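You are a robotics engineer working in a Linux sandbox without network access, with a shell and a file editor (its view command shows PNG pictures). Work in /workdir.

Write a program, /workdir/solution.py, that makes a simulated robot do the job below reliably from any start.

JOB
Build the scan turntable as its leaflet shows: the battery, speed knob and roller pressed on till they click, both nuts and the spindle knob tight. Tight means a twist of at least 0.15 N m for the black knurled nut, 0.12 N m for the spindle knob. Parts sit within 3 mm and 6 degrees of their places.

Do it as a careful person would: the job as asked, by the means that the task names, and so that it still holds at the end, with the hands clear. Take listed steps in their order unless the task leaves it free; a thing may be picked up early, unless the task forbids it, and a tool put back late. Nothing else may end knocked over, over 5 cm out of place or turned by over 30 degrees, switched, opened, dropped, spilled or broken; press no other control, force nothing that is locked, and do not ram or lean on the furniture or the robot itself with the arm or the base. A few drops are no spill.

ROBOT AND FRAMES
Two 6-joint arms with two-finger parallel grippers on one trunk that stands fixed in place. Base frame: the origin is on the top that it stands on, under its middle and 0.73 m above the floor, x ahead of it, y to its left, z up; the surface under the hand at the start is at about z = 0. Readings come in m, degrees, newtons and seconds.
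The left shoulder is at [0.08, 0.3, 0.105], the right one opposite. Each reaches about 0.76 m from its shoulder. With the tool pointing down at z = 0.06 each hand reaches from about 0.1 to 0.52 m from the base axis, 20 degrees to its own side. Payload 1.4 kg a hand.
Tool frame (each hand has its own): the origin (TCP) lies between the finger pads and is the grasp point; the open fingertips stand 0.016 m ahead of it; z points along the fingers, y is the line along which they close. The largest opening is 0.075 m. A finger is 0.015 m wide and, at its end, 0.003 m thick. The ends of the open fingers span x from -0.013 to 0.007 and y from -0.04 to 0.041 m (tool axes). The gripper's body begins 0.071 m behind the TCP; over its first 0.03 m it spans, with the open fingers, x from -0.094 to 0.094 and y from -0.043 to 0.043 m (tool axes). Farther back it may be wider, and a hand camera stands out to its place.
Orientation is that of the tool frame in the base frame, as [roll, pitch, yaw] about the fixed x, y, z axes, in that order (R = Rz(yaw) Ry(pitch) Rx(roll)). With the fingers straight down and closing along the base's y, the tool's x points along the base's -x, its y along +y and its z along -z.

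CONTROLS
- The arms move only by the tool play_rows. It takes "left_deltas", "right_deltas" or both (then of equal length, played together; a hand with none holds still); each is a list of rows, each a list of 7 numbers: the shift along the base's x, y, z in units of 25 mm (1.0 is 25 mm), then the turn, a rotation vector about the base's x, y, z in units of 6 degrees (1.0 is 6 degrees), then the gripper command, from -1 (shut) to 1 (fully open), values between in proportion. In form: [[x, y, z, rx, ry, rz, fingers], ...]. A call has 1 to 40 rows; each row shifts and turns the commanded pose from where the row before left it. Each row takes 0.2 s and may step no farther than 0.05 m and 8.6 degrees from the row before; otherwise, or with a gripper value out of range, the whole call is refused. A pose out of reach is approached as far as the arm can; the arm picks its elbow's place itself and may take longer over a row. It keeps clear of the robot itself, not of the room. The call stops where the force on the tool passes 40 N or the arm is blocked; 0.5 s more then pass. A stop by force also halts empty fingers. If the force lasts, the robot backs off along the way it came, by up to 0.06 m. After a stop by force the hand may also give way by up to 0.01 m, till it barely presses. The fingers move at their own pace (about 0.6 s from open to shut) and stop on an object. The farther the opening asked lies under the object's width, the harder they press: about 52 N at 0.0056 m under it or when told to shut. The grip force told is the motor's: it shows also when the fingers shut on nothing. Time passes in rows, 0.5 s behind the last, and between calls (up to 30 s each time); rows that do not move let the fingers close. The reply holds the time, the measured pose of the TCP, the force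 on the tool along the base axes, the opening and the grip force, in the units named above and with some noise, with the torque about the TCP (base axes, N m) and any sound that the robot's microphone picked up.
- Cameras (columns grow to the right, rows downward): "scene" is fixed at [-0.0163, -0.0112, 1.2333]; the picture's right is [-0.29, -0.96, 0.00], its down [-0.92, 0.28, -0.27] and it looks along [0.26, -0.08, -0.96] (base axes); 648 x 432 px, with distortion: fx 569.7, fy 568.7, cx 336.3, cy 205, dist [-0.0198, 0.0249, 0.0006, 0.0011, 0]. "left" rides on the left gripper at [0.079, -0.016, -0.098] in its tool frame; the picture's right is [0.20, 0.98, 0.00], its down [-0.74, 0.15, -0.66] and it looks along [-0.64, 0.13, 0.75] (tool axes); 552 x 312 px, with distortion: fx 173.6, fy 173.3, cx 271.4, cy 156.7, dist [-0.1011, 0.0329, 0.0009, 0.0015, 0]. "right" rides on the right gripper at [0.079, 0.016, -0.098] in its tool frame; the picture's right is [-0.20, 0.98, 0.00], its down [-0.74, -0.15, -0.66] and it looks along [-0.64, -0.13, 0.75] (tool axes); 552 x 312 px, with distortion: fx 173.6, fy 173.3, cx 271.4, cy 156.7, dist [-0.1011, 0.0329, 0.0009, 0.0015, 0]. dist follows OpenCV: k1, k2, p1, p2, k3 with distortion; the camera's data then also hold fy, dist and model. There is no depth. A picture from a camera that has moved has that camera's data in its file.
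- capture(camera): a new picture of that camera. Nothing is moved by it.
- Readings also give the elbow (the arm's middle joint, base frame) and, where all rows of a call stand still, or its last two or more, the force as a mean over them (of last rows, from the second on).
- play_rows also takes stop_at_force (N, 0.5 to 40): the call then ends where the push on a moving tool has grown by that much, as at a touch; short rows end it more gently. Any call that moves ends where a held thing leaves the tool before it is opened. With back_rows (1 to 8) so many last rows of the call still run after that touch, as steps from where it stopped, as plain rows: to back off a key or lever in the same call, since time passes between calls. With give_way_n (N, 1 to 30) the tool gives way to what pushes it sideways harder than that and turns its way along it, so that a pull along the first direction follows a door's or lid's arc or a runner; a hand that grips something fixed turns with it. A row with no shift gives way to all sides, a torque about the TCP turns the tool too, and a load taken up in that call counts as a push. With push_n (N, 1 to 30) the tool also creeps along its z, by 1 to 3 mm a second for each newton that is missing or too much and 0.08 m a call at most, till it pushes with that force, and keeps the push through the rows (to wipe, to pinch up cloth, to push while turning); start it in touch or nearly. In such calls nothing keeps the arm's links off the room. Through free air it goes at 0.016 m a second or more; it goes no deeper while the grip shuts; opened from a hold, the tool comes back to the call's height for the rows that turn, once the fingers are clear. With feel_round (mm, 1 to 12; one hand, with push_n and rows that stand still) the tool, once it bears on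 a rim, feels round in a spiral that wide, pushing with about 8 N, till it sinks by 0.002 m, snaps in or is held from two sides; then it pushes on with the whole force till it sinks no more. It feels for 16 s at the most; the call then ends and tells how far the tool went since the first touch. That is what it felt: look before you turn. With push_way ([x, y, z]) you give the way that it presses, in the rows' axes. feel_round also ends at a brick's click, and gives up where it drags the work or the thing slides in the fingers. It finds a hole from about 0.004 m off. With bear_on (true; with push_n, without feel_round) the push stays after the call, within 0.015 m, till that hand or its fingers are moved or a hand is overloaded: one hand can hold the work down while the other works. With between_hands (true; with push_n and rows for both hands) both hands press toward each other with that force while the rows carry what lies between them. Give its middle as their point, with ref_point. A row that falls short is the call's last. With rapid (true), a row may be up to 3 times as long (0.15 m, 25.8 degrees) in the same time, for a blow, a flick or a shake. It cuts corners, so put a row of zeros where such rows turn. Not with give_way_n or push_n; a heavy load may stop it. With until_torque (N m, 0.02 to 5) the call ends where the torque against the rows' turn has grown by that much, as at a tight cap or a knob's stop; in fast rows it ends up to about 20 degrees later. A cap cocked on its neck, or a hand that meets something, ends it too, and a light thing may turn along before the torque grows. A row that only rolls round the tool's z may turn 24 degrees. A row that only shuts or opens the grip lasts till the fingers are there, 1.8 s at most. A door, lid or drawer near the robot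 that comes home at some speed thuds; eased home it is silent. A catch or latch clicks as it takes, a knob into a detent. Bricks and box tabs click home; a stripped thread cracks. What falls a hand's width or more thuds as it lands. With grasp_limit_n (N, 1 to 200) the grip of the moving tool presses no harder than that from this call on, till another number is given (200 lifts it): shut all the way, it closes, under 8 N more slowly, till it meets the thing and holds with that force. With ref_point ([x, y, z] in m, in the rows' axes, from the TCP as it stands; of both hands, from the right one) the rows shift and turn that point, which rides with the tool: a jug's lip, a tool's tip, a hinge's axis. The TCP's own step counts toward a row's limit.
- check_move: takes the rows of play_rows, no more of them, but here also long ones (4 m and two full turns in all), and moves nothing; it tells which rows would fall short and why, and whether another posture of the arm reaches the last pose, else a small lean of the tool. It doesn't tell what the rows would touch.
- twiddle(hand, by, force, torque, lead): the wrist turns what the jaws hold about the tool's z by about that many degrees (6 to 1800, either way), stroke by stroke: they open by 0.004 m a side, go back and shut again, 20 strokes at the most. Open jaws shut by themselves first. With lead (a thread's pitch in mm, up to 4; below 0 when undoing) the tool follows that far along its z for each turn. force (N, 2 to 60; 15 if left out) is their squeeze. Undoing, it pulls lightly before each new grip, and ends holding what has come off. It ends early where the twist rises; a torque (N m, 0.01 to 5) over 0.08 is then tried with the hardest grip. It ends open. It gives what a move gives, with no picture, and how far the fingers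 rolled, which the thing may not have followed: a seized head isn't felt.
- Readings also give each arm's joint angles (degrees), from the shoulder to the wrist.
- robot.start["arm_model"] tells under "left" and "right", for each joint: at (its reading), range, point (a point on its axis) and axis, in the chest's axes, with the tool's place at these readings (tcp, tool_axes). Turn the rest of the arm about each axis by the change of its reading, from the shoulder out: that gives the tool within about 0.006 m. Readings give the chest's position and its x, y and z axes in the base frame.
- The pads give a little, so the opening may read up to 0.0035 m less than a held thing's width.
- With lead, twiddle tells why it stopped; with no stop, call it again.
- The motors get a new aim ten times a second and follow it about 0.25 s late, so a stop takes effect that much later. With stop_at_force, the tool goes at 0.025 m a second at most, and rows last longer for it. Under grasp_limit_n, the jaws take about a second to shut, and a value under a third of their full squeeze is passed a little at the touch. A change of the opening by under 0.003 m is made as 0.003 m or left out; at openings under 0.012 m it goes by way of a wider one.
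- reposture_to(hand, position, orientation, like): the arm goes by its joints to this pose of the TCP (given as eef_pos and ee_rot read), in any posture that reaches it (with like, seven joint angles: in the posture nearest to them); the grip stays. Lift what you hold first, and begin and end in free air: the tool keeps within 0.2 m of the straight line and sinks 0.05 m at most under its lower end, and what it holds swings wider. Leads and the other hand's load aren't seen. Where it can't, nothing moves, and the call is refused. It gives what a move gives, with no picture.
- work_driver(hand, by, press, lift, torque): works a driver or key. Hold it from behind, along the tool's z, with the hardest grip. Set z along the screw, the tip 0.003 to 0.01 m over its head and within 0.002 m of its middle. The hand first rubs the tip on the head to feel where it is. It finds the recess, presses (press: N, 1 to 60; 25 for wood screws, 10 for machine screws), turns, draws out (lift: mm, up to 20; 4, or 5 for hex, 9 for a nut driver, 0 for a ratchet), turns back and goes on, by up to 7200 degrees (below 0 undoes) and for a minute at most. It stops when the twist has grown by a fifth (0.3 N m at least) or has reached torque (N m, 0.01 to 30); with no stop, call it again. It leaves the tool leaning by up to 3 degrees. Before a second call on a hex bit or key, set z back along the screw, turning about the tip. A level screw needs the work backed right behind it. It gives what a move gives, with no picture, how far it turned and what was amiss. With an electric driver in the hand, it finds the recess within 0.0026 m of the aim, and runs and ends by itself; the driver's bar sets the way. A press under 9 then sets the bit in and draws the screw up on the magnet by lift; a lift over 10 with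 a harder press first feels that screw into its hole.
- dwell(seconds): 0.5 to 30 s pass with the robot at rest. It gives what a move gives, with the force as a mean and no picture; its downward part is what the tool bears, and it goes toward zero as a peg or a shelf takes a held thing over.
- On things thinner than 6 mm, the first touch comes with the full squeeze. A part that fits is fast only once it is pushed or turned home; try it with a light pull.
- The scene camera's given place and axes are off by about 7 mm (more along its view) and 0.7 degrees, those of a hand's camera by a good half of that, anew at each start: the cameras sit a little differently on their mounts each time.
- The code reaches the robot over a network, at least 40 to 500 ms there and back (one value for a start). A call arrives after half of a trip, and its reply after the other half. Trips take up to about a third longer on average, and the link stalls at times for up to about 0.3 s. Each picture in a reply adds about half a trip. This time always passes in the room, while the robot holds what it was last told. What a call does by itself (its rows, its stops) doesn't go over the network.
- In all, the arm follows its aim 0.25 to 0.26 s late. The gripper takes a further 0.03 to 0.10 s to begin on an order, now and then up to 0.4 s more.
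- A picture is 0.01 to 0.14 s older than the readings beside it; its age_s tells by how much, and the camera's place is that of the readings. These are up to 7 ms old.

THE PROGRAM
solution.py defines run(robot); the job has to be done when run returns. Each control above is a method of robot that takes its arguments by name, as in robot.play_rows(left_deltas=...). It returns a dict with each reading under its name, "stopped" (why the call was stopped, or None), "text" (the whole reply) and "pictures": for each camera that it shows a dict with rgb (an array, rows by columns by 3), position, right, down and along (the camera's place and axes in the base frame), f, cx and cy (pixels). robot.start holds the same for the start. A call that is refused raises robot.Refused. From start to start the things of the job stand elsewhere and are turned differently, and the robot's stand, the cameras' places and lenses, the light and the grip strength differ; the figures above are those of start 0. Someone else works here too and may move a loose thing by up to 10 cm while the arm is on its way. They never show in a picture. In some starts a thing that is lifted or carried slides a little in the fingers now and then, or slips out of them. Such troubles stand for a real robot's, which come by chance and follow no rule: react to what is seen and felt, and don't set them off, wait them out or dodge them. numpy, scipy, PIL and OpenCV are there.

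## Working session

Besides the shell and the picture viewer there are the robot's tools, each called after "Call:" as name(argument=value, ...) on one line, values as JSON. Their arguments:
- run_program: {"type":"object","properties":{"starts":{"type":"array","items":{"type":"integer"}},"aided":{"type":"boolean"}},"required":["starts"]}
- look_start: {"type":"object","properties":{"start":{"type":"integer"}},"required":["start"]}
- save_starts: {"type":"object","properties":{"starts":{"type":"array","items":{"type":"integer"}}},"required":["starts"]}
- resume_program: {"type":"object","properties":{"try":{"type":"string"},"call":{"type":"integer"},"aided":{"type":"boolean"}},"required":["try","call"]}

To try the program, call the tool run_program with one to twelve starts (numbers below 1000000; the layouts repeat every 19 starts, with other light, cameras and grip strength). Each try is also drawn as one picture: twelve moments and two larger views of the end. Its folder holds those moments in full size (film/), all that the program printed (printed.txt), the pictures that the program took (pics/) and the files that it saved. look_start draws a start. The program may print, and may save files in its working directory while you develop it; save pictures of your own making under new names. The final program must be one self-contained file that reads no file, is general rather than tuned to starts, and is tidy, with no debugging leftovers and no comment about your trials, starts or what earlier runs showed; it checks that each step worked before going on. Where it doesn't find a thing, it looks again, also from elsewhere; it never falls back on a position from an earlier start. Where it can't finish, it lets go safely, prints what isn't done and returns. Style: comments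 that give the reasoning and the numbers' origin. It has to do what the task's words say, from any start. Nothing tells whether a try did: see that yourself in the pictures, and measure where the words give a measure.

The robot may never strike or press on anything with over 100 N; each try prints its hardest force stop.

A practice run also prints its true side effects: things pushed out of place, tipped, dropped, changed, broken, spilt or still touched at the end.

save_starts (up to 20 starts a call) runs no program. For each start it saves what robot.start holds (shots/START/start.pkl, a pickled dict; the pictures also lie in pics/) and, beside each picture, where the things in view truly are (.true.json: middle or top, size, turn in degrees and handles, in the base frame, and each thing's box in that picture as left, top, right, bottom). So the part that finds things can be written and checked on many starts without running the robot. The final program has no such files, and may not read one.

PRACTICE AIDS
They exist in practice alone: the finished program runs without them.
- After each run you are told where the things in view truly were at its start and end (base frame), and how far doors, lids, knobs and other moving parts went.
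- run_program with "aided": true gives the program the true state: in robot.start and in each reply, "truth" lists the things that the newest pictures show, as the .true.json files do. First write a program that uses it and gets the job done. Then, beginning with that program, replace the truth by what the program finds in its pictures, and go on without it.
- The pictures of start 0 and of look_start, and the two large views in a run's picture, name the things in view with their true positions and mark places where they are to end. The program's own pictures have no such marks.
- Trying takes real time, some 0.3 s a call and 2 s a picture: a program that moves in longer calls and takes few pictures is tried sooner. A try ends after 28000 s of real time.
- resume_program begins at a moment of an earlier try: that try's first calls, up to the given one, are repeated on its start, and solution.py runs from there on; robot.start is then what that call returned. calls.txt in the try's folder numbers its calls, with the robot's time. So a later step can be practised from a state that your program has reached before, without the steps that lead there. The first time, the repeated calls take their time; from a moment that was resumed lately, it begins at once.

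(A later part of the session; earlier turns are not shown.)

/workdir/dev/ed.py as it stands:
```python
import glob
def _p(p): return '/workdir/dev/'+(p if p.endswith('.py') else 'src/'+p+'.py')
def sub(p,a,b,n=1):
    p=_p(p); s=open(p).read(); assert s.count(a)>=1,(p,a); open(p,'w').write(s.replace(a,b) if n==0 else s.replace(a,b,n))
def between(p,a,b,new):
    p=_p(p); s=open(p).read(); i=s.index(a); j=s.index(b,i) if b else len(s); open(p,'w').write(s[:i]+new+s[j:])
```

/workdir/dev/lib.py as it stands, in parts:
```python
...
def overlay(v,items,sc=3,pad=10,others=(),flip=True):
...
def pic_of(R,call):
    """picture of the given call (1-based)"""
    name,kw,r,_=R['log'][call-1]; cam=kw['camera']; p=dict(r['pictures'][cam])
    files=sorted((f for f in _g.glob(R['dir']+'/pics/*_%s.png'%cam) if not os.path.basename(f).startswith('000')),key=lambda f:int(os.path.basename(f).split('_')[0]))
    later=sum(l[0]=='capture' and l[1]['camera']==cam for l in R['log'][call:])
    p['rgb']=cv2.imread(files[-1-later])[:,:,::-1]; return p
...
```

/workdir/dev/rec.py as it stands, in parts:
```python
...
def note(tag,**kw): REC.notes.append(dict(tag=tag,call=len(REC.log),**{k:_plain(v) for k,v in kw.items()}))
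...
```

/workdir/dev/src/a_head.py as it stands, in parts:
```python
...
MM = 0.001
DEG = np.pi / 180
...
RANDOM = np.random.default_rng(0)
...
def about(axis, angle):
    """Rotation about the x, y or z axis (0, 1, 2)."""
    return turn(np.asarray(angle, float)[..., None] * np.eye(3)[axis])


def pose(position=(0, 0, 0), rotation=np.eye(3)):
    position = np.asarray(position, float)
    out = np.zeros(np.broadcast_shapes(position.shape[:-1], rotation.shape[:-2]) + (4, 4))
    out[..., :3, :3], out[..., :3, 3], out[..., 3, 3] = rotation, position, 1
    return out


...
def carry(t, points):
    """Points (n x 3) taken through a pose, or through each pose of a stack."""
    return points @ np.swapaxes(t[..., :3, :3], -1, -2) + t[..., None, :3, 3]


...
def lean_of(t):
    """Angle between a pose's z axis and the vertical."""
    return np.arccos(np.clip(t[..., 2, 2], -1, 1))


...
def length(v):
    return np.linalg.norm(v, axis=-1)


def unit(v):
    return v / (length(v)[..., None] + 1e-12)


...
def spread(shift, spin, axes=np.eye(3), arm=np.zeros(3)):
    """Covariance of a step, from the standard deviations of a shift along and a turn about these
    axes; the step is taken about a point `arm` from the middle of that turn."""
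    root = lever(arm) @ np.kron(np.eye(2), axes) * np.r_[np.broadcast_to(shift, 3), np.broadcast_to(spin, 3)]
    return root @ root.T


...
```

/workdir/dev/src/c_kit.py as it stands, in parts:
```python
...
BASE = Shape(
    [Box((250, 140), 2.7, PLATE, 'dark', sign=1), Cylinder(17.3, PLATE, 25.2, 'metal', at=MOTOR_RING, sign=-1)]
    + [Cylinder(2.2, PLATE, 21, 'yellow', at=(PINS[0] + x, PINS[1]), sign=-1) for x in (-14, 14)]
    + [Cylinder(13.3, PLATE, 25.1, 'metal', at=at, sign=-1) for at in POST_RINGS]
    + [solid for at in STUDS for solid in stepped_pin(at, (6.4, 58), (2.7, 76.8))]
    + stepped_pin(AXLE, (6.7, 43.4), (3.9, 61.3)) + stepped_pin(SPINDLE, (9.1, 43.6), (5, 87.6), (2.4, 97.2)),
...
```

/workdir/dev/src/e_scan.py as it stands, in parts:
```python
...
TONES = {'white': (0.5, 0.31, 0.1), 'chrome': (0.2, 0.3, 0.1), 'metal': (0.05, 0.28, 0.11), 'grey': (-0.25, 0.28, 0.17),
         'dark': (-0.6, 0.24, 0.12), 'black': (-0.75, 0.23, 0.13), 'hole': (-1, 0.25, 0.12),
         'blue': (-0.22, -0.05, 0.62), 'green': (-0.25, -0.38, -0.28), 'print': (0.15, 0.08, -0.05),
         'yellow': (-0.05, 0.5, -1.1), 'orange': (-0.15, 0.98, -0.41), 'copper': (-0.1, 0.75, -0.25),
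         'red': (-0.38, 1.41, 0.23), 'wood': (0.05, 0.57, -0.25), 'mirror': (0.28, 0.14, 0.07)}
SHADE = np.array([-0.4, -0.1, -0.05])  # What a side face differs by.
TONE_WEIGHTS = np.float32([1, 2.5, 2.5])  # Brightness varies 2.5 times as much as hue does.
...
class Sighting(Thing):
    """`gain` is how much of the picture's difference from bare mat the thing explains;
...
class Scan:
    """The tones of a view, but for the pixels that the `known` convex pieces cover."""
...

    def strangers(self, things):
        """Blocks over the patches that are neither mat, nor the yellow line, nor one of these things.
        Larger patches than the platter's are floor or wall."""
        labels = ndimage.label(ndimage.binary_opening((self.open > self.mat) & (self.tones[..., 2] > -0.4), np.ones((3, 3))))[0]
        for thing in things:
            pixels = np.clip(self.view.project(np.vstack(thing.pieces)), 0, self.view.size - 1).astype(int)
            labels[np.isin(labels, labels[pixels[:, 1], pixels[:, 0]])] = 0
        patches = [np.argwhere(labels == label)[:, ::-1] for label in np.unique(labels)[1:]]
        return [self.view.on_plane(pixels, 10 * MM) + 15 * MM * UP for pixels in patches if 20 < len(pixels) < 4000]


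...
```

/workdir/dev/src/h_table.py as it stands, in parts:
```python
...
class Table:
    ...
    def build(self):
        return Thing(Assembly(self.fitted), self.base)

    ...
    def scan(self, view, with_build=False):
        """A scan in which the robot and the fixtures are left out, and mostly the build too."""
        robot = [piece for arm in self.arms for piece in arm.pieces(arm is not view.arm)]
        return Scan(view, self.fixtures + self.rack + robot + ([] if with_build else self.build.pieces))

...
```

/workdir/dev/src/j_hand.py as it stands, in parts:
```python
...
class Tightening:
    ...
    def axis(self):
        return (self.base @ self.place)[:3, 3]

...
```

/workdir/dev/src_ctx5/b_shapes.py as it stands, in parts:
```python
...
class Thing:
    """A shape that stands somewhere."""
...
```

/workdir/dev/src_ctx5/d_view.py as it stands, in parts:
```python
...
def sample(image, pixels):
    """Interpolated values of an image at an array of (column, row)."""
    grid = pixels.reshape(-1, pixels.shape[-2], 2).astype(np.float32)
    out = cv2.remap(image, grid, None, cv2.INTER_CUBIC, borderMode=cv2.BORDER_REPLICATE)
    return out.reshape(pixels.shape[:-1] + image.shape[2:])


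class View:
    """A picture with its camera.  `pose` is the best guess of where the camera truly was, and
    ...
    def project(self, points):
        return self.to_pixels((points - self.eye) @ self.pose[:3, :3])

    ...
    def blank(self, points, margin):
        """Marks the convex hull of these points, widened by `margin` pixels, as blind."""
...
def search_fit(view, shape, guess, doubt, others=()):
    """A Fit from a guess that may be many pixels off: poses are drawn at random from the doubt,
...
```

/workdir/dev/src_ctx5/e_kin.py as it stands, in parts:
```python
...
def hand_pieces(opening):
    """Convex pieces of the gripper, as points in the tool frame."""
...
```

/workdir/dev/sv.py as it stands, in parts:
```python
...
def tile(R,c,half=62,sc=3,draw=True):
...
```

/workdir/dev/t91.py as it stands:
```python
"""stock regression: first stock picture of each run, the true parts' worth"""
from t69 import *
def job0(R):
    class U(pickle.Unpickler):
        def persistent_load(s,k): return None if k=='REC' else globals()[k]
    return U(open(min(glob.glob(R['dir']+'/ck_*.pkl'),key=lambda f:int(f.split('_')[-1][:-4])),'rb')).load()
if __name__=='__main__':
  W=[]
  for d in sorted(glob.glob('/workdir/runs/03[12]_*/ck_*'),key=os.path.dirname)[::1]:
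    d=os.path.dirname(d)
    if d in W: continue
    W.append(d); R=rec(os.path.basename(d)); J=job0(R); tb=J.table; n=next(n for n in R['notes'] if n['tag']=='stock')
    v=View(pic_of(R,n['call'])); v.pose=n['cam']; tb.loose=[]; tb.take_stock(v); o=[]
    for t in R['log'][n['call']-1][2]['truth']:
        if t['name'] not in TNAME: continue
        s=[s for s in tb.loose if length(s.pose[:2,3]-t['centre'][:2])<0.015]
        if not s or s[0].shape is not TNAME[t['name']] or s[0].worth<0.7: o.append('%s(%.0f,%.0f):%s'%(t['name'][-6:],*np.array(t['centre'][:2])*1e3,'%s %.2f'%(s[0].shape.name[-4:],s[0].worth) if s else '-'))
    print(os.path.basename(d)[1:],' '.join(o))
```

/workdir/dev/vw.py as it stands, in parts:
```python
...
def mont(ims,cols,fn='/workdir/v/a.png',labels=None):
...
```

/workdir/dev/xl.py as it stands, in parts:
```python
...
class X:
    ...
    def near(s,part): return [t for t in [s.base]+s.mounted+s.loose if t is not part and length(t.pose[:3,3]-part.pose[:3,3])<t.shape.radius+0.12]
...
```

Call:
run_program(starts=[0,1,2,3,5,7,8,10,11,14], aided=true)

```text
start 0: the program ran to its end; ended at 633 s after 297 calls; force stops 0; side effects: none; picture: runs/033_start0/film.png
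truly, at the start (base frame, m): turntable base middle [0.411, -0.223, 0.048], turned -89.0 degrees; speed controller middle [0.357, 0.08, 0.016], turned 65.0 degrees; can motor middle [0.303, -0.127, 0.02], turned 64.0 degrees; idler wheel middle [0.458, -0.037, 0.006], turned 33.0 degrees; drum wheel middle [0.156, -0.215, 0.011], turned -170.0 degrees; ball post middle [0.256, -0.313, 0.026], turned -135.0 degrees; ball post middle [0.371, -0.6, 0.026], turned -52.0 degrees; ball post middle [0.095, -0.484, 0.026], turned -30.0 degrees; motor bridge middle [0.099, -0.07, 0.005], turned 170.0 degrees; scan platter middle [0.51, -0.577, 0.011], turned 52.0 degrees; marker peg middle [0.174, -0.319, 0.022], turned -54.0 degrees; marker peg middle [0.411, -0.417, 0.022], turned 166.0 degrees; marker peg middle [0.295, -0.345, 0.022], turned -113.0 degrees; battery pack middle [0.482, 0.1, 0.01], turned 107.0 degrees; speed knob middle [0.286, -0.05, 0.008], turned 57.0 degrees; drive roller middle [0.326, -0.021, 0.007], turned -130.0 degrees
truly, at the end (base frame, m): turntable base middle [0.411, -0.223, 0.048], turned -89.0 degrees; speed controller middle [0.376, -0.083, 0.024], turned 83.0 degrees; can motor middle [0.239, 0.033, 0.013], turned -85.0 degrees; idler wheel middle [0.435, -0.227, 0.036], turned 91.0 degrees; drum wheel middle [0.165, -0.207, 0.011], turned -171.0 degrees; ball post middle [0.362, -0.294, 0.023], turned 105.0 degrees; ball post middle [0.426, -0.582, 0.009], turned -27.0 degrees; motor bridge middle [0.232, -0.061, 0.005], turned 142.0 degrees; scan platter middle [0.477, -0.436, 0.011], turned 89.0 degrees; marker peg middle [0.174, -0.319, 0.022], turned -54.0 degrees; marker peg middle [0.408, -0.417, 0.022], turned 165.0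 degrees; marker peg middle [0.295, -0.345, 0.022], turned -113.0 degrees; battery pack middle [0.481, 0.099, 0.01], turned 151.0 degrees; speed knob middle [0.343, -0.051, 0.008], turned 57.0 degrees; drive roller middle [0.404, -0.162, 0.021], turned -150.0 degrees; black knurled nut middle [0.516, -0.135, 0.008], turned 154.0 degrees
ller 0/14; post 90/-2; post 90/11; otor 90/0; dler 90/5; idge 0/0; knob; tter 0/0; ller 24/0; drum 0/0; nut; wall 887 calls 297 sim 633

start 1: the program ran to its end; ended at 664 s after 300 calls; force stops 0; side effects: none; picture: runs/033_start1/film.png
truly, at the start (base frame, m): turntable base middle [0.4, -0.063, 0.048], turned -93.0 degrees; speed controller middle [0.37, 0.174, 0.016], turned -123.0 degrees; can motor middle [0.271, 0.282, 0.02], turned -177.0 degrees; idler wheel middle [0.495, 0.321, 0.006], turned -9.0 degrees; drum wheel middle [0.152, -0.034, 0.011], turned 179.0 degrees; ball post middle [0.262, -0.161, 0.026], turned 161.0 degrees; ball post middle [0.17, -0.173, 0.026], turned 39.0 degrees; ball post middle [0.259, -0.406, 0.026], turned -108.0 degrees; motor bridge middle [0.25, 0.059, 0.005], turned -99.0 degrees; scan platter middle [0.447, -0.305, 0.011], turned -89.0 degrees; marker peg middle [0.19, -0.113, 0.022], turned -154.0 degrees; marker peg middle [0.521, -0.105, 0.022], turned -133.0 degrees; marker peg middle [0.207, -0.217, 0.022], turned -118.0 degrees; battery pack middle [0.488, 0.148, 0.01], turned -135.0 degrees; speed knob middle [0.266, 0.172, 0.008], turned -125.0 degrees; drive roller middle [0.284, 0.123, 0.007], turned -73.0 degrees
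truly, at the end (base frame, m): turntable base middle [0.4, -0.063, 0.048], turned -93.0 degrees; speed controller middle [0.409, 0.149, 0.014], turned 158.0 degrees; can motor middle [0.251, 0.189, 0.013], turned 112.0 degrees; idler wheel middle [0.504, 0.276, 0.006], turned -19.0 degrees; drum wheel middle [0.291, -0.022, 0.011], turned 168.0 degrees; ball post middle [0.478, -0.137, 0.009], turned 174.0 degrees; ball post middle [0.268, -0.137, 0.009], turned -97.0 degrees; ball post middle [0.259, -0.406, 0.026], turned -108.0 degrees; motor bridge middle [0.278, 0.046, 0.005], turned -103.0 degrees; scan platter middle [0.449, -0.305, 0.011], turned -89.0 degrees; marker peg middle [0.335, -0.103, 0.036], turned 128.0 degrees; marker peg middle [0.546, -0.096, 0.007], turned -1.0 degrees; marker peg middle [0.207, -0.217, 0.022], turned -118.0 degrees; battery pack middle [0.515, 0.067, 0.01], turned 128.0 degrees; speed knob middle [0.249, 0.213, 0.008], turned -124.0 degrees; drive roller middle [0.367, 0.133, 0.007], turned -62.0 degrees
nut; drum 0/0; dler 0/0; tery 180/0; ller 148/-11;  peg 0/14; tter 0/0; idge 0/0;  peg 0/14; otor 90/-3; knob; post 90/-2; post 90/-2; wall 940 calls 300 sim 664

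start 2: the program ran to its end; ended at 830 s after 336 calls; force stops 0; side effects: none; picture: runs/033_start2/film.png
truly, at the start (base frame, m): turntable base middle [0.407, -0.095, 0.048], turned -90.0 degrees; speed controller middle [0.336, 0.227, 0.016], turned 17.0 degrees; can motor middle [0.51, -0.185, 0.02], turned -131.0 degrees; idler wheel middle [0.564, 0.163, 0.006], turned -167.0 degrees; drum wheel middle [0.421, 0.149, 0.011], turned -90.0 degrees; ball post middle [0.32, 0.079, 0.026], turned -107.0 degrees; ball post middle [0.191, -0.306, 0.026], turned 132.0 degrees; motor bridge middle [0.142, 0.015, 0.005], turned -13.0 degrees; scan platter middle [0.446, -0.308, 0.011], turned -85.0 degrees; marker peg middle [0.293, -0.233, 0.022], turned -22.0 degrees; marker peg middle [0.37, 0.067, 0.022], turned 81.0 degrees; marker peg middle [0.294, -0.174, 0.022], turned 53.0 degrees; battery pack middle [0.636, 0.218, 0.01], turned 94.0 degrees; speed knob middle [0.199, 0.002, 0.008], turned -26.0 degrees; drive roller middle [0.202, -0.068, 0.007], turned -123.0 degrees; black knurled nut middle [0.317, 0.137, 0.008], turned 177.0 degrees
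truly, at the end (base frame, m): turntable base middle [0.407, -0.095, 0.048], turned -90.0 degrees; speed controller middle [0.35, 0.215, 0.016], turned 5.0 degrees; can motor middle [0.455, -0.047, 0.028], turned 88.0 degrees; idler wheel middle [0.388, -0.049, 0.028], turned -8.0 degrees; drum wheel middle [0.425, 0.154, 0.011], turned -89.0 degrees; ball post middle [0.415, 0.01, 0.023], turned -175.0 degrees; ball post middle [0.45, -0.225, 0.021], turned -9.0 degrees; motor bridge middle [0.305, -0.008, 0.005], turned -19.0 degrees; scan platter middle [0.445, -0.309, 0.011], turned -85.0 degrees; marker peg middle [0.37, 0.067, 0.022], turned 81.0 degrees; marker peg middle [0.262, -0.134, 0.007], turned -38.0 degrees; battery pack middle [0.445, -0.007, 0.025], turned 91.0 degrees; speed knob middle [0.365, -0.006, 0.022], turned -11.0 degrees; drive roller middle [0.311, -0.069, 0.008], turned 135.0 degrees; black knurled nut middle [0.213, -0.402, 0.008], turned -31.0 degrees; black knurled nut middle [0.369, 0.101, 0.008], turned 124.0 degrees
ller 0/0; post 90/14; otor 91/14; drum 0/0; knob 0/14; idge 0/0; ller 90/-3; nut; [220 539] route lacks 7
dler 25/10; post 90/14;  peg 86/-4; tter 0/0; tery 0/15; wall 978 calls 336 sim 830

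start 3: the program ran to its end; ended at 623 s after 279 calls; force stops 0; side effects: none; picture: runs/033_start3/film.png
truly, at the start (base frame, m): turntable base middle [0.355, -0.084, 0.048], turned -92.0 degrees; speed controller middle [0.102, -0.038, 0.016], turned -68.0 degrees; can motor middle [0.188, 0.021, 0.02], turned -149.0 degrees; idler wheel middle [0.437, 0.181, 0.006], turned 63.0 degrees; drum wheel middle [0.187, 0.217, 0.011], turned 169.0 degrees; ball post middle [0.161, -0.404, 0.026], turned 99.0 degrees; ball post middle [0.244, 0.007, 0.026], turned 56.0 degrees; ball post middle [0.228, -0.195, 0.026], turned -5.0 degrees; motor bridge middle [0.456, 0.273, 0.005], turned -48.0 degrees; scan platter middle [0.406, -0.376, 0.011], turned -87.0 degrees; marker peg middle [0.409, -0.241, 0.022], turned -24.0 degrees; marker peg middle [0.265, -0.453, 0.022], turned -73.0 degrees; battery pack middle [0.326, 0.128, 0.01], turned -161.0 degrees; speed knob middle [0.172, -0.203, 0.008], turned -141.0 degrees; drive roller middle [0.134, 0.156, 0.007], turned 87.0 degrees; black knurled nut middle [0.269, 0.074, 0.008], turned -20.0 degrees
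truly, at the end (base frame, m): turntable base middle [0.355, -0.084, 0.048], turned -92.0 degrees; speed controller middle [0.102, -0.038, 0.016], turned -68.0 degrees; can motor middle [0.301, -0.027, 0.034], turned 149.0 degrees; idler wheel middle [0.439, 0.149, 0.006], turned 62.0 degrees; drum wheel middle [0.325, 0.064, 0.019], turned 139.0 degrees; ball post middle [0.161, -0.404, 0.026], turned 99.0 degrees; ball post middle [0.371, -0.157, 0.023], turned -99.0 degrees; ball post middle [0.251, -0.184, 0.009], turned -63.0 degrees; motor bridge middle [0.465, 0.209, 0.005], turned -58.0 degrees; scan platter middle [0.405, -0.377, 0.011], turned -87.0 degrees; marker peg middle [0.214, -0.333, 0.022], turned -175.0 degrees; marker peg middle [0.418, -0.256, 0.007], turned -49.0 degrees; marker peg middle [0.265, -0.453, 0.022], turned -73.0 degrees; battery pack middle [0.336, 0.122, 0.01], turned 159.0 degrees; speed knob middle [0.229, -0.119, 0.01], turned 158.0 degrees; drive roller middle [0.172, 0.144, 0.007], turned 88.0 degrees
otor 0/14;  peg 0/0; drum 17/-4; dler 0/0; post 90/12; knob 90/-4; idge 0/0; ller 0/0; post 0/0; nut; tter 0/0; tery 0/0; wall 925 calls 279 sim 623

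start 5: the program ran to its end; ended at 655 s after 325 calls; force stops 0; side effects: none; picture: runs/033_start5/film.png
truly, at the start (base frame, m): turntable base middle [0.407, -0.045, 0.048], turned -90.0 degrees; speed controller middle [0.135, 0.088, 0.016], turned -122.0 degrees; can motor middle [0.562, 0.263, 0.02], turned 62.0 degrees; idler wheel middle [0.111, 0.176, 0.006], turned 120.0 degrees; drum wheel middle [0.47, 0.299, 0.011], turned 84.0 degrees; ball post middle [0.503, -0.354, 0.026], turned 107.0 degrees; ball post middle [0.131, -0.163, 0.026], turned 23.0 degrees; ball post middle [0.287, -0.409, 0.026], turned -159.0 degrees; motor bridge middle [0.426, 0.144, 0.005], turned 104.0 degrees; scan platter middle [0.453, -0.258, 0.011], turned 0.0 degrees; marker peg middle [0.192, -0.109, 0.022], turned 37.0 degrees; marker peg middle [0.381, -0.414, 0.022], turned -42.0 degrees; battery pack middle [0.324, 0.326, 0.01], turned 18.0 degrees; speed knob middle [0.134, -0.014, 0.008], turned 86.0 degrees; drive roller middle [0.24, -0.113, 0.007], turned 139.0 degrees; black knurled nut middle [0.289, -0.117, 0.008], turned -160.0 degrees
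truly, at the end (base frame, m): turntable base middle [0.407, -0.045, 0.048], turned -90.0 degrees; speed controller middle [0.281, 0.042, 0.016], turned -42.0 degrees; can motor middle [0.396, 0.045, 0.027], turned 17.0 degrees; idler wheel middle [0.207, 0.145, 0.006], turned -95.0 degrees; drum wheel middle [0.513, 0.01, 0.011], turned 42.0 degrees; ball post middle [0.472, -0.29, 0.009], turned 25.0 degrees; ball post middle [0.131, -0.163, 0.026], turned 23.0 degrees; ball post middle [0.287, -0.409, 0.026], turned -159.0 degrees; motor bridge middle [0.406, 0.188, 0.005], turned 99.0 degrees; scan platter middle [0.438, -0.186, 0.027], turned 12.0 degrees; marker peg middle [0.194, -0.106, 0.022], turned 38.0 degrees; marker peg middle [0.73, -0.27, 0.007], turned -127.0 degrees; battery pack middle [0.462, 0.123, 0.01], turned 92.0 degrees; speed knob middle [0.288, 0.082, 0.01], turned -173.0 degrees; drive roller middle [0.278, -0.077, 0.007], turned 159.0 degrees; black knurled nut middle [0.289, -0.117, 0.008], turned -160.0 degrees
tery 13/0; ller 0/0; knob; post 0/0; dler 180/0; tter 15/-5; knob 90/-2;  peg 87/-4; drum 0/0; ller 0/0;  peg 0/0; otor 90/12; post 90/-3; wall 951 calls 325 sim 655

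start 7: the program ran to its end; ended at 750 s after 347 calls; force stops 0; side effects: none; picture: runs/033_start7/film.png
truly, at the start (base frame, m): turntable base middle [0.407, -0.059, 0.048], turned -74.0 degrees; speed controller middle [0.235, 0.144, 0.016], turned -118.0 degrees; can motor middle [0.148, 0.178, 0.02], turned -154.0 degrees; idler wheel middle [0.563, 0.253, 0.006], turned 146.0 degrees; drum wheel middle [0.467, 0.168, 0.011], turned -75.0 degrees; ball post middle [0.219, -0.101, 0.026], turned 97.0 degrees; ball post middle [0.402, -0.418, 0.026], turned 155.0 degrees; ball post middle [0.377, -0.255, 0.026], turned 178.0 degrees; motor bridge middle [0.299, 0.304, 0.005], turned 149.0 degrees; scan platter middle [0.467, -0.275, 0.011], turned -90.0 degrees; marker peg middle [0.468, -0.371, 0.022], turned -177.0 degrees; marker peg middle [0.183, -0.35, 0.022], turned -140.0 degrees; marker peg middle [0.255, -0.239, 0.022], turned -49.0 degrees; battery pack middle [0.313, 0.211, 0.01], turned 3.0 degrees; speed knob middle [0.193, -0.038, 0.008], turned -47.0 degrees; drive roller middle [0.197, 0.209, 0.007], turned 137.0 degrees
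truly, at the end (base frame, m): turntable base middle [0.407, -0.059, 0.048], turned -74.0 degrees; speed controller middle [0.337, 0.02, 0.035], turned -74.0 degrees; can motor middle [0.15, 0.146, 0.013], turned 180.0 degrees; idler wheel middle [0.509, 0.069, 0.006], turned 130.0 degrees; drum wheel middle [0.47, 0.141, 0.011], turned -73.0 degrees; ball post middle [0.219, -0.101, 0.026], turned 97.0 degrees; ball post middle [0.396, -0.378, 0.009], turned -172.0 degrees; ball post middle [0.465, -0.234, 0.015], turned -167.0 degrees; motor bridge middle [0.38, 0.123, 0.005], turned 138.0 degrees; scan platter middle [0.466, -0.275, 0.011], turned -91.0 degrees; marker peg middle [0.468, -0.371, 0.022], turned -177.0 degrees; marker peg middle [0.183, -0.35, 0.022], turned -140.0 degrees; marker peg middle [0.255, -0.239, 0.022], turned -49.0 degrees; battery pack middle [0.417, 0.041, 0.03], turned -23.0 degrees; speed knob middle [0.192, -0.04, 0.008], turned -48.0 degrees; drive roller middle [0.199, 0.207, 0.007], turned 139.0 degrees
post 90/-3; ller 0/0; tery 0/20; post 90/-3; drum 0/0; ller 20/14; idge 180/0; knob 0/0; tter 0/0; knob; otor 90/-4; nut; dler 0/0; wall 893 calls 347 sim 749

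start 8: the program ran to its end; ended at 603 s after 275 calls; force stops 0; side effects: none; picture: runs/033_start8/film.png
truly, at the start (base frame, m): turntable base middle [0.44, -0.065, 0.048], turned -90.0 degrees; speed controller middle [0.329, 0.174, 0.016], turned 8.0 degrees; can motor middle [0.303, 0.304, 0.02], turned 13.0 degrees; idler wheel middle [0.481, 0.264, 0.006], turned -87.0 degrees; drum wheel middle [0.415, 0.116, 0.011], turned 40.0 degrees; ball post middle [0.269, -0.454, 0.026], turned -42.0 degrees; ball post middle [0.147, -0.25, 0.026], turned -76.0 degrees; ball post middle [0.308, -0.042, 0.026], turned -175.0 degrees; motor bridge middle [0.128, -0.11, 0.005], turned -177.0 degrees; scan platter middle [0.443, -0.274, 0.011], turned -88.0 degrees; marker peg middle [0.256, -0.056, 0.022], turned -170.0 degrees; marker peg middle [0.231, -0.206, 0.022], turned -110.0 degrees; marker peg middle [0.308, -0.191, 0.022], turned 95.0 degrees; battery pack middle [0.296, 0.238, 0.01], turned 3.0 degrees; speed knob middle [0.251, 0.117, 0.008], turned 179.0 degrees; drive roller middle [0.245, -0.016, 0.007], turned -75.0 degrees
truly, at the end (base frame, m): turntable base middle [0.44, -0.065, 0.048], turned -90.0 degrees; speed controller middle [0.361, 0.114, 0.016], turned 38.0 degrees; can motor middle [0.376, 0.215, 0.013], turned -160.0 degrees; idler wheel middle [0.49, 0.26, 0.006], turned -87.0 degrees; drum wheel middle [0.472, -0.062, 0.039], turned -175.0 degrees; ball post middle [0.147, -0.25, 0.026], turned -76.0 degrees; ball post middle [0.292, -0.071, 0.009], turned -103.0 degrees; motor bridge middle [0.192, -0.183, 0.005], turned -176.0 degrees; scan platter middle [0.444, -0.269, 0.011], turned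 -87.0 degrees; marker peg middle [0.326, -0.072, 0.007], turned 102.0 degrees; marker peg middle [0.231, -0.206, 0.022], turned -110.0 degrees; marker peg middle [0.308, -0.191, 0.022], turned 95.0 degrees; battery pack middle [0.433, 0.222, 0.01], turned 80.0 degrees; speed knob middle [0.229, -0.003, 0.008], turned -163.0 degrees; drive roller middle [0.389, -0.007, 0.022], turned -124.0 degrees; black knurled nut middle [0.235, -0.14, 0.008], turned 155.0 degrees
tter 0/0; post 90/-3; drum 129/7; nut; dler 0/0; otor 90/-2; tery 0/0; ller 0/0; ller 90/11; knob 0/0;  peg 87/-2; knob; wall 857 calls 275 sim 603

start 10: the program ran to its end; ended at 773 s after 323 calls; force stops 0; side effects: none; picture: runs/033_start10/film.png
truly, at the start (base frame, m): turntable base middle [0.407, -0.095, 0.048], turned -90.0 degrees; speed controller middle [0.613, 0.206, 0.016], turned 68.0 degrees; can motor middle [0.45, 0.082, 0.02], turned 118.0 degrees; idler wheel middle [0.382, 0.165, 0.006], turned 105.0 degrees; drum wheel middle [0.09, 0.109, 0.011], turned -166.0 degrees; ball post middle [0.285, -0.124, 0.026], turned -21.0 degrees; ball post middle [0.144, -0.293, 0.026], turned -128.0 degrees; ball post middle [0.449, -0.255, 0.026], turned 160.0 degrees; motor bridge middle [0.507, 0.303, 0.005], turned 99.0 degrees; scan platter middle [0.521, -0.399, 0.011], turned 11.0 degrees; marker peg middle [0.276, -0.165, 0.022], turned -60.0 degrees; marker peg middle [0.248, -0.037, 0.022], turned -36.0 degrees; battery pack middle [0.322, 0.081, 0.01], turned 55.0 degrees; speed knob middle [0.142, -0.196, 0.008], turned 11.0 degrees; drive roller middle [0.258, -0.211, 0.007], turned 113.0 degrees; black knurled nut middle [0.263, 0.216, 0.008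], turned -78.0 degrees
truly, at the end (base frame, m): turntable base middle [0.407, -0.095, 0.048], turned -90.0 degrees; speed controller middle [0.601, 0.167, 0.016], turned 90.0 degrees; can motor middle [0.348, -0.086, 0.027], turned 89.0 degrees; idler wheel middle [0.415, -0.069, 0.032], turned 137.0 degrees; drum wheel middle [0.321, -0.023, 0.02], turned 124.0 degrees; ball post middle [0.293, -0.151, 0.009], turned -88.0 degrees; ball post middle [0.144, -0.293, 0.026], turned -128.0 degrees; ball post middle [0.384, -0.254, 0.009], turned -108.0 degrees; motor bridge middle [0.516, 0.204, 0.005], turned 92.0 degrees; scan platter middle [0.515, -0.349, 0.011], turned 12.0 degrees; marker peg middle [0.276, -0.186, 0.007], turned -9.0 degrees; marker peg middle [0.49, -0.032, 0.007], turned -158.0 degrees; marker peg middle [0.335, -0.231, 0.007], turned -95.0 degrees; battery pack middle [0.366, 0.088, 0.015], turned -137.0 degrees; speed knob middle [0.324, -0.059, 0.01], turned 9.0 degrees; drive roller middle [0.315, -0.181, 0.007], turned 145.0 degrees
drum 21/-4; knob; dler 0/26; tery 90/0; otor 90/11;  peg 87/-5; [193 462] route lacks 4
ller 0/0; post 90/-3; [227 546] route lacks 5
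knob 89/-3;  peg 87/-5; ller 0/0; nut; post 90/-1; idge 0/0; wall 953 calls 323 sim 773

start 11: the program ran to its end; ended at 607 s after 275 calls; force stops 0; side effects: none; picture: runs/033_start11/film.png
truly, at the start (base frame, m): turntable base middle [0.407, -0.045, 0.048], turned -90.0 degrees; speed controller middle [0.426, 0.158, 0.016], turned -93.0 degrees; can motor middle [0.358, 0.196, 0.02], turned 146.0 degrees; idler wheel middle [0.522, 0.318, 0.006], turned 29.0 degrees; drum wheel middle [0.391, 0.326, 0.011], turned -58.0 degrees; ball post middle [0.314, -0.409, 0.026], turned 8.0 degrees; ball post middle [0.211, -0.34, 0.026], turned 118.0 degrees; ball post middle [0.193, -0.289, 0.026], turned 11.0 degrees; motor bridge middle [0.103, 0.084, 0.005], turned 176.0 degrees; scan platter middle [0.478, -0.349, 0.011], turned -69.0 degrees; marker peg middle [0.502, -0.15, 0.022], turned -179.0 degrees; marker peg middle [0.137, -0.219, 0.022], turned 45.0 degrees; marker peg middle [0.51, -0.202, 0.022], turned -42.0 degrees; battery pack middle [0.269, 0.283, 0.01], turned -86.0 degrees; speed knob middle [0.117, -0.042, 0.008], turned -55.0 degrees; drive roller middle [0.225, 0.05, 0.007], turned -14.0 degrees
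truly, at the end (base frame, m): turntable base middle [0.407, -0.045, 0.048], turned -90.0 degrees; speed controller middle [0.422, 0.157, 0.016], turned -93.0 degrees; can motor middle [0.412, -0.009, 0.037], turned 88.0 degrees; idler wheel middle [0.502, 0.12, 0.006], turned -17.0 degrees; drum wheel middle [0.444, 0.208, 0.011], turned -89.0 degrees; ball post middle [0.376, -0.415, 0.009], turned 112.0 degrees; ball post middle [0.52, -0.192, 0.009], turned -71.0 degrees; ball post middle [0.193, -0.289, 0.026], turned 11.0 degrees; motor bridge middle [0.308, 0.051, 0.014], turned 121.0 degrees; scan platter middle [0.439, -0.173, 0.029], turned -79.0 degrees; marker peg middle [0.515, -0.14, 0.007], turned 133.0 degrees; marker peg middle [0.137, -0.219, 0.022], turned 45.0 degrees; marker peg middle [0.514, -0.23, 0.007], turned 4.0 degrees; battery pack middle [0.269, 0.28, 0.01], turned -85.0 degrees; speed knob middle [0.203, -0.038, 0.008], turned -27.0 degrees; drive roller middle [0.225, 0.049, 0.007], turned -15.0 degrees
ller 0/0; knob; tter 18/-4; otor 51/12; post 90/-3; nut; idge 10/0; drum 0/0; dler 0/0; post 90/-3; knob 0/0; tery 0/0; ller 0/0; wall 809 calls 275 sim 607

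start 14: the program ran to its end; ended at 771 s after 325 calls; force stops 0; side effects: none; picture: runs/033_start14/film.png
truly, at the start (base frame, m): turntable base middle [0.407, -0.045, 0.048], turned -90.0 degrees; speed controller middle [0.521, 0.278, 0.016], turned 5.0 degrees; can motor middle [0.255, 0.064, 0.02], turned 53.0 degrees; idler wheel middle [0.601, 0.217, 0.006], turned 152.0 degrees; drum wheel middle [0.189, -0.024, 0.011], turned -154.0 degrees; ball post middle [0.287, -0.048, 0.026], turned -135.0 degrees; ball post middle [0.516, -0.013, 0.026], turned 77.0 degrees; ball post middle [0.332, -0.407, 0.026], turned 117.0 degrees; motor bridge middle [0.385, 0.242, 0.005], turned 72.0 degrees; scan platter middle [0.549, -0.367, 0.011], turned 28.0 degrees; marker peg middle [0.137, -0.171, 0.022], turned -117.0 degrees; marker peg middle [0.336, -0.273, 0.022], turned 27.0 degrees; marker peg middle [0.514, -0.113, 0.022], turned -106.0 degrees; battery pack middle [0.352, 0.133, 0.01], turned 174.0 degrees; speed knob middle [0.415, 0.15, 0.008], turned -130.0 degrees; drive roller middle [0.273, 0.161, 0.007], turned 107.0 degrees
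truly, at the end (base frame, m): turntable base middle [0.407, -0.045, 0.048], turned -90.0 degrees; speed controller middle [0.462, 0.202, 0.016], turned -14.0 degrees; can motor middle [0.439, -0.045, 0.027], turned 65.0 degrees; idler wheel middle [0.616, 0.217, 0.006], turned 151.0 degrees; drum wheel middle [0.38, -0.077, 0.036], turned 114.0 degrees; ball post middle [0.287, -0.048, 0.026], turned -135.0 degrees; ball post middle [0.524, -0.111, 0.009], turned -72.0 degrees; ball post middle [0.432, -0.326, 0.009], turned -177.0 degrees; motor bridge middle [0.414, 0.017, 0.032], turned 0.0 degrees; scan platter middle [0.475, -0.237, 0.019], turned 26.0 degrees; marker peg middle [0.183, -0.121, 0.007], turned 159.0 degrees; marker peg middle [0.336, -0.273, 0.022], turned 27.0 degrees; marker peg middle [0.479, -0.424, 0.007], turned -40.0 degrees; battery pack middle [0.343, 0.153, 0.01], turned 40.0 degrees; speed knob middle [0.417, 0.172, 0.008], turned -157.0 degrees; drive roller middle [0.383, 0.042, 0.021], turned 96.0 degrees
otor 119/5;  peg 62/1; drum 20/22; idge 91/14; post 90/-4; [173 392] route lacks 8
dler 0/0; tery 0/0;  peg 87/-4; knob; ller 0/0; tter 8/-3; post 90/-3; knob 0/0; ller 0/14; nut; wall 922 calls 325 sim 771
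```

```bash
cd /workdir/dev
python - <<'E'
from ed import *
sub('e_scan',"""    def strangers(self, things):""",'''    def evidence(self, colour, solids):
        """For each pixel, from -1 to 1, how much better this colour explains it than the mat does, with
        these solids (convex pieces and their colours) on it.  A face may be lit or in the shade."""
        expected = self.backdrop.copy()
        for piece, name in sorted(solids, key=lambda solid: solid[0][:, 2].max()):
            cv2.fillConvexPoly(expected, cv2.convexHull(self.view.project(piece).round().astype(np.int32)), TONES[name])

        def misfit(tones):
            off = np.abs(self.tones - tones - np.float32(SHADE / 2)) - np.float32([0.2, 0.05, 0.03])
            return np.minimum(length(np.maximum(off, 0) * TONE_WEIGHTS) / 0.4, 1)
        return cv2.GaussianBlur(self.open * ((1 - self.mat) * misfit(expected) - misfit(np.float32(TONES[colour]))), (0, 0), 1)

    def strangers(self, things):''')
open('src/e_scan.py','a').write('''

def find_stray(kind, scans, solids, others, near, reach):
    """A part that lies anyhow within `reach` of a point, from pictures of it from several sides.  Random
    poses are bred toward those that lie on its colours in all of them; the edges choose among the best."""
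    clouds = [piece - 1.2 * MM * unit(piece - piece.mean(0)) for piece in kind.pieces]
    clouds = [cloud[::1 + len(kind.hull) // 100] for cloud in clouds]
    maps = [(scan.view, cloud, scan.evidence(solid.colour, solids)) for scan in scans for solid, cloud in zip(kind.solids, clouds)]

    def places(genes):
        """From the part's middle, its heading, its lean, and its turn about its own axis."""
        rotation = about(2, genes[:, 3]) @ about(1, genes[:, 4]) @ about(2, genes[:, 5] * (kind.period > 15))
        return pose(genes[:, :3] - rotation @ kind.middle, rotation)

    def scores(genes):
        poses = places(genes)
        total = sum(sample(image, view.project(carry(poses, cloud))).sum(1) for view, cloud, image in maps)
        sunk = np.maximum(-carry(poses, np.vstack(clouds))[..., 2].min(1), 0)
        return total / sum(len(cloud) for _, cloud, _ in maps) - sunk / 0.03

    # Each family starts with another heading and lean, so that a part's two ends both get their chance.
    families = np.array([[heading, lean] for lean in (10, 55, 100) for heading in range(0, 360, 45)]) * DEG
    genes = np.c_[np.tile([*near[:2], 0.022], (len(families), 1)), families, np.zeros(len(families))][:, None]
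    width = np.array([reach / 2, reach / 2, 0.012, 20 * DEG, 15 * DEG, 90 * DEG])
    for count in 500, 150, 100, 100, 60, 60, 60:
        genes = np.concatenate([genes, genes[:, RANDOM.integers(genes.shape[1], size=count)]
                                + width * RANDOM.normal(size=(len(families), count, 6))], 1)
        worth = scores(genes.reshape(-1, 6)).reshape(genes.shape[:2])
        genes = np.take_along_axis(genes, np.argsort(-worth)[:, :5, None], 1)
        width = np.minimum(width, [8 * MM] * 3 + [30 * DEG] * 3) * 0.7
    options = []
    for best, colour in sorted(zip(genes[:, 0], worth.max(1)), key=lambda option: -option[1])[:8]:
        place, matches = places(best[None])[0], []
        doubt = spread(2 * MM, 8 * DEG, arm=-place[:3, :3] @ kind.middle)
        for scan in scans:
            fit = search_fit(scan.view, kind, place, doubt, others)
            place, doubt, matches = fit.pose, fit.doubt + spread(1 * MM, 1 * DEG), matches + [fit.match]
        options.append(Sighting(kind, place, colour, np.mean(matches)))
        options[-1].doubt = doubt
    note('stray', options=[(o.gain, o.quality, o.pose) for o in options])  # DEV
    return max(options, key=lambda option: option.gain + option.quality)
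''')
sub('h_table',"""        \"\"\"A scan in which the robot and the fixtures are left out, and mostly the build too.\"\"\"""","""        \"\"\"A scan in which the robot and the fixtures are left out, and mostly the build and the rack too.\"\"\"""")
sub('h_table',"self.fixtures + self.rack + robot + ([] if with_build else self.build.pieces))","self.fixtures + robot + ([] if with_build else self.build.pieces + self.rack))")
E
cat > t92.py <<'E'
"""find_stray on the drop experiment's pictures"""
from t91 import *
def cases():
    for d in sorted(glob.glob('/workdir/runs/033_*')):
        R=rec(os.path.basename(d)); J=job0(R); G={}
        for n in R['notes']:
            if n['tag']=='fell': key=n['call']
            if n['tag']=='peer': G.setdefault(key,[]).append(n)
        for key,N in G.items(): yield R,J,key,N
def scans_of(R,J,N):
    S=[]
    for n in N:
        v=View(pic_of(R,n['call'])); v.pose=n['cam']
        for piece in hand_pieces(n['w']): v.blank(carry(n['tool'],piece),3)
        S.append(Scan(v,J.table.fixtures))
    return S
if __name__=='__main__':
  T=[]; Lb=[]; sel=[int(a) for a in sys.argv[1:]]
  for i,(R,J,key,N) in enumerate(cases()):
    if sel and i not in sel: continue
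    tb=J.table; kind=KIND[N[0]['kind']]; t=N[0]['truth']; c=np.array(t['centre']); S=scans_of(R,J,N); t0=time.time()
    solids=[(p,s.colour) for s,p in zip(BASE.solids,Thing(BASE,tb.base).pieces)]+[(p,'wood') for p in tb.rack]
    s=find_stray(kind,S,solids,[tb.build],c+RANDOM.normal(size=3)*0.005,0.02)
    e=(carry(s.pose,kind.middle[None])[0]-c)*1e3; lean=np.degrees(lean_of(s.pose)); bad=length(e)>5 or abs(lean-t['tilt'])>12
    print(i,R['dir'][-2:],kind.name[-5:],'z%.0f tilt %d>%.0f'%(c[2]*1e3,t['tilt'],lean),'e%.1f c%.2f m%.2f'%(length(e),s.gain,s.quality),'%.0fs'%(time.time()-t0),'BAD'*int(bad),end=' | ' if i%2==0 else '\n')
    if bad or sel:
        for sc in S: T.append(cv2.resize(overlay(sc.view,[(kind,s.pose)],3,25),(230,230))); Lb.append(str(i))
  mont(T[:48],8,labels=Lb[:48])
E
python t92.py
```

```text
Traceback (most recent call last):
  File "/workdir/dev/t92.py", line 19, in <module>
    for i,(R,J,key,N) in enumerate(cases()):
                         ~~~~~~~~~^^^^^^^^^
  File "/workdir/dev/t92.py", line 5, in cases
    R=rec(os.path.basename(d)); J=job0(R); G={}
                                  ~~~~^^^
  File "/workdir/dev/t91.py", line 6, in job0
    return U(open(min(glob.glob(R['dir']+'/ck_*.pkl'),key=lambda f:int(f.split('_')[-1][:-4])),'rb')).load()
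           ~~~~~~~~~~~~~~~~~~~~~~~~~~~~~~~~~~~~~~~~~~~~~~~~~~~~~~~~~~~~~~~~~~~~~~~~~~~~~~~~~~~~~~~~~~~~~~~^^
  File "/workdir/dev/t91.py", line 5, in persistent_load
    def persistent_load(s,k): return None if k=='REC' else globals()[k]
                                                           ~~~~~~~~~^^^
KeyError: 'DropJob'
```

```bash
cd /workdir/dev; sed -i 's/^def job0/DropJob=DevJob\ndef job0/' t91.py; python t92.py
```

```text
0 t0 oller z21 tilt 0>20 e1.5 c0.41 m0.75 1s BAD | 1 t0  post z9 tilt 90>89 e3.0 c0.51 m0.89 1s 
2 t0  post z23 tilt 90>43 e43.6 c0.19 m0.58 1s BAD | 3 t0 motor z13 tilt 90>89 e5.5 c0.24 m0.68 2s BAD
4 t0 idler z36 tilt 90>127 e16.0 c0.35 m0.50 1s BAD | 5 t0 oller z24 tilt 24>93 e12.9 c0.59 m0.74 1s BAD
6 t1 ttery z10 tilt 180>1 e1.7 c0.20 m0.88 1s BAD | 7 t1 oller z14 tilt 148>111 e9.4 c0.57 m0.60 2s BAD
8 t1 r peg z36 tilt 0>24 e8.3 c0.17 m0.96 1s BAD | 9 t1 r peg z36 tilt 0>18 e5.6 c0.36 m0.82 1s BAD
10 t1 motor z13 tilt 90>93 e4.0 c0.22 m0.75 2s  | 11 t1  post z9 tilt 90>90 e1.8 c0.25 m0.94 1s 
12 t1  post z9 tilt 90>124 e13.1 c0.29 m0.61 1s BAD | 13 10 drum z20 tilt 21>21 e3.0 c0.62 m0.93 2s 
14 10 idler z32 tilt 0>66 e28.8 c0.28 m0.51 1s BAD | 15 10 ttery z15 tilt 90>65 e3.6 c0.40 m0.85 1s BAD
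16 10 motor z27 tilt 90>89 e14.2 c0.12 m0.77 1s BAD | 17 10 r peg z7 tilt 87>85 e2.0 c0.46 m0.76 1s 
18 10  post z9 tilt 90>89 e3.0 c0.35 m0.92 1s  | 19 10  knob z10 tilt 89>58 e31.4 c0.90 m0.68 1s BAD
20 10 r peg z7 tilt 87>90 e1.7 c0.48 m0.74 1s  | 21 10  post z9 tilt 90>92 e4.7 c0.38 m0.93 1s 
22 11 motor z37 tilt 51>50 e6.6 c-0.01 m0.83 1s BAD | 23 11  post z9 tilt 90>90 e1.7 c0.49 m0.89 1s 
24 11  post z9 tilt 90>88 e5.6 c0.36 m0.84 1s BAD | 25 14 motor z29 tilt 119>15 e3.9 c0.07 m0.68 2s BAD
26 14 r peg z22 tilt 62>63 e3.2 c0.58 m0.85 1s  | 27 14 drum z45 tilt 20>20 e1.2 c0.73 m0.88 2s 
28 14 ridge z32 tilt 91>88 e8.8 c0.28 m0.95 2s BAD | 29 14  post z9 tilt 90>17 e54.6 c0.22 m0.55 1s BAD
30 14 r peg z7 tilt 87>92 e2.9 c0.43 m0.59 1s  | 31 14  post z9 tilt 90>98 e1.0 c0.48 m0.79 1s 
32 14 oller z21 tilt 0>3 e1.4 c0.31 m0.97 1s  | 33 t2  post z23 tilt 90>87 e25.7 c0.33 m0.54 1s BAD
34 t2 motor z28 tilt 91>53 e7.3 c0.13 m0.60 2s BAD | 35 t2  knob z22 tilt 0>116 e14.7 c0.87 m0.67 1s BAD
36 t2 oller z8 tilt 90>33 e0.8 c0.33 m0.85 1s BAD | 37 t2 idler z28 tilt 25>107 e18.9 c0.25 m0.58 1s BAD
38 t2  post z23 tilt 90>93 e38.5 c0.31 m0.47 1s BAD | 39 t2 r peg z7 tilt 86>99 e21.0 c0.63 m0.47 1s BAD
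40 t2 ttery z25 tilt 0>73 e16.4 c0.43 m0.84 1s BAD | 41 t3 motor z34 tilt 0>2 e4.4 c0.27 m0.82 2s 
42 t3  post z23 tilt 90>145 e46.1 c0.11 m0.68 1s BAD | 43 t3  knob z10 tilt 90>93 e2.9 c0.59 m0.85 1s 
44 t5 idler z6 tilt 180>0 e1.1 c0.10 m0.97 2s BAD | 45 t5  knob z10 tilt 90>117 e2.7 c0.66 m0.76 1s BAD
46 t5 r peg z7 tilt 87>80 e5.2 c0.40 m0.76 1s BAD | 47 t5 motor z27 tilt 90>127 e10.9 c0.07 m0.69 2s BAD
48 t5  post z9 tilt 90>90 e1.9 c0.47 m0.86 1s  | 49 t7  post z9 tilt 90>97 e2.2 c0.17 m0.85 1s 
50 t7 ttery z30 tilt 0>2 e2.3 c0.55 m0.94 1s  | 51 t7  post z9 tilt 90>96 e2.3 c0.45 m0.87 1s 
52 t7 oller z35 tilt 20>20 e0.9 c0.52 m0.91 2s  | 53 t7 ridge z5 tilt 180>4 e2.0 c0.34 m0.93 2s BAD
54 t7 motor z13 tilt 90>88 e4.4 c0.04 m0.68 2s  | 55 t8  post z9 tilt 90>91 e1.6 c0.38 m0.95 1s 
56 t8 drum z39 tilt 129>105 e2.4 c0.85 m0.53 2s BAD | 57 t8 motor z13 tilt 90>126 e2.9 c0.04 m0.87 2s BAD
58 t8 oller z22 tilt 90>82 e3.3 c0.36 m0.95 1s  | 59 t8 r peg z7 tilt 87>87 e2.6 c0.38 m0.78 1s 
```

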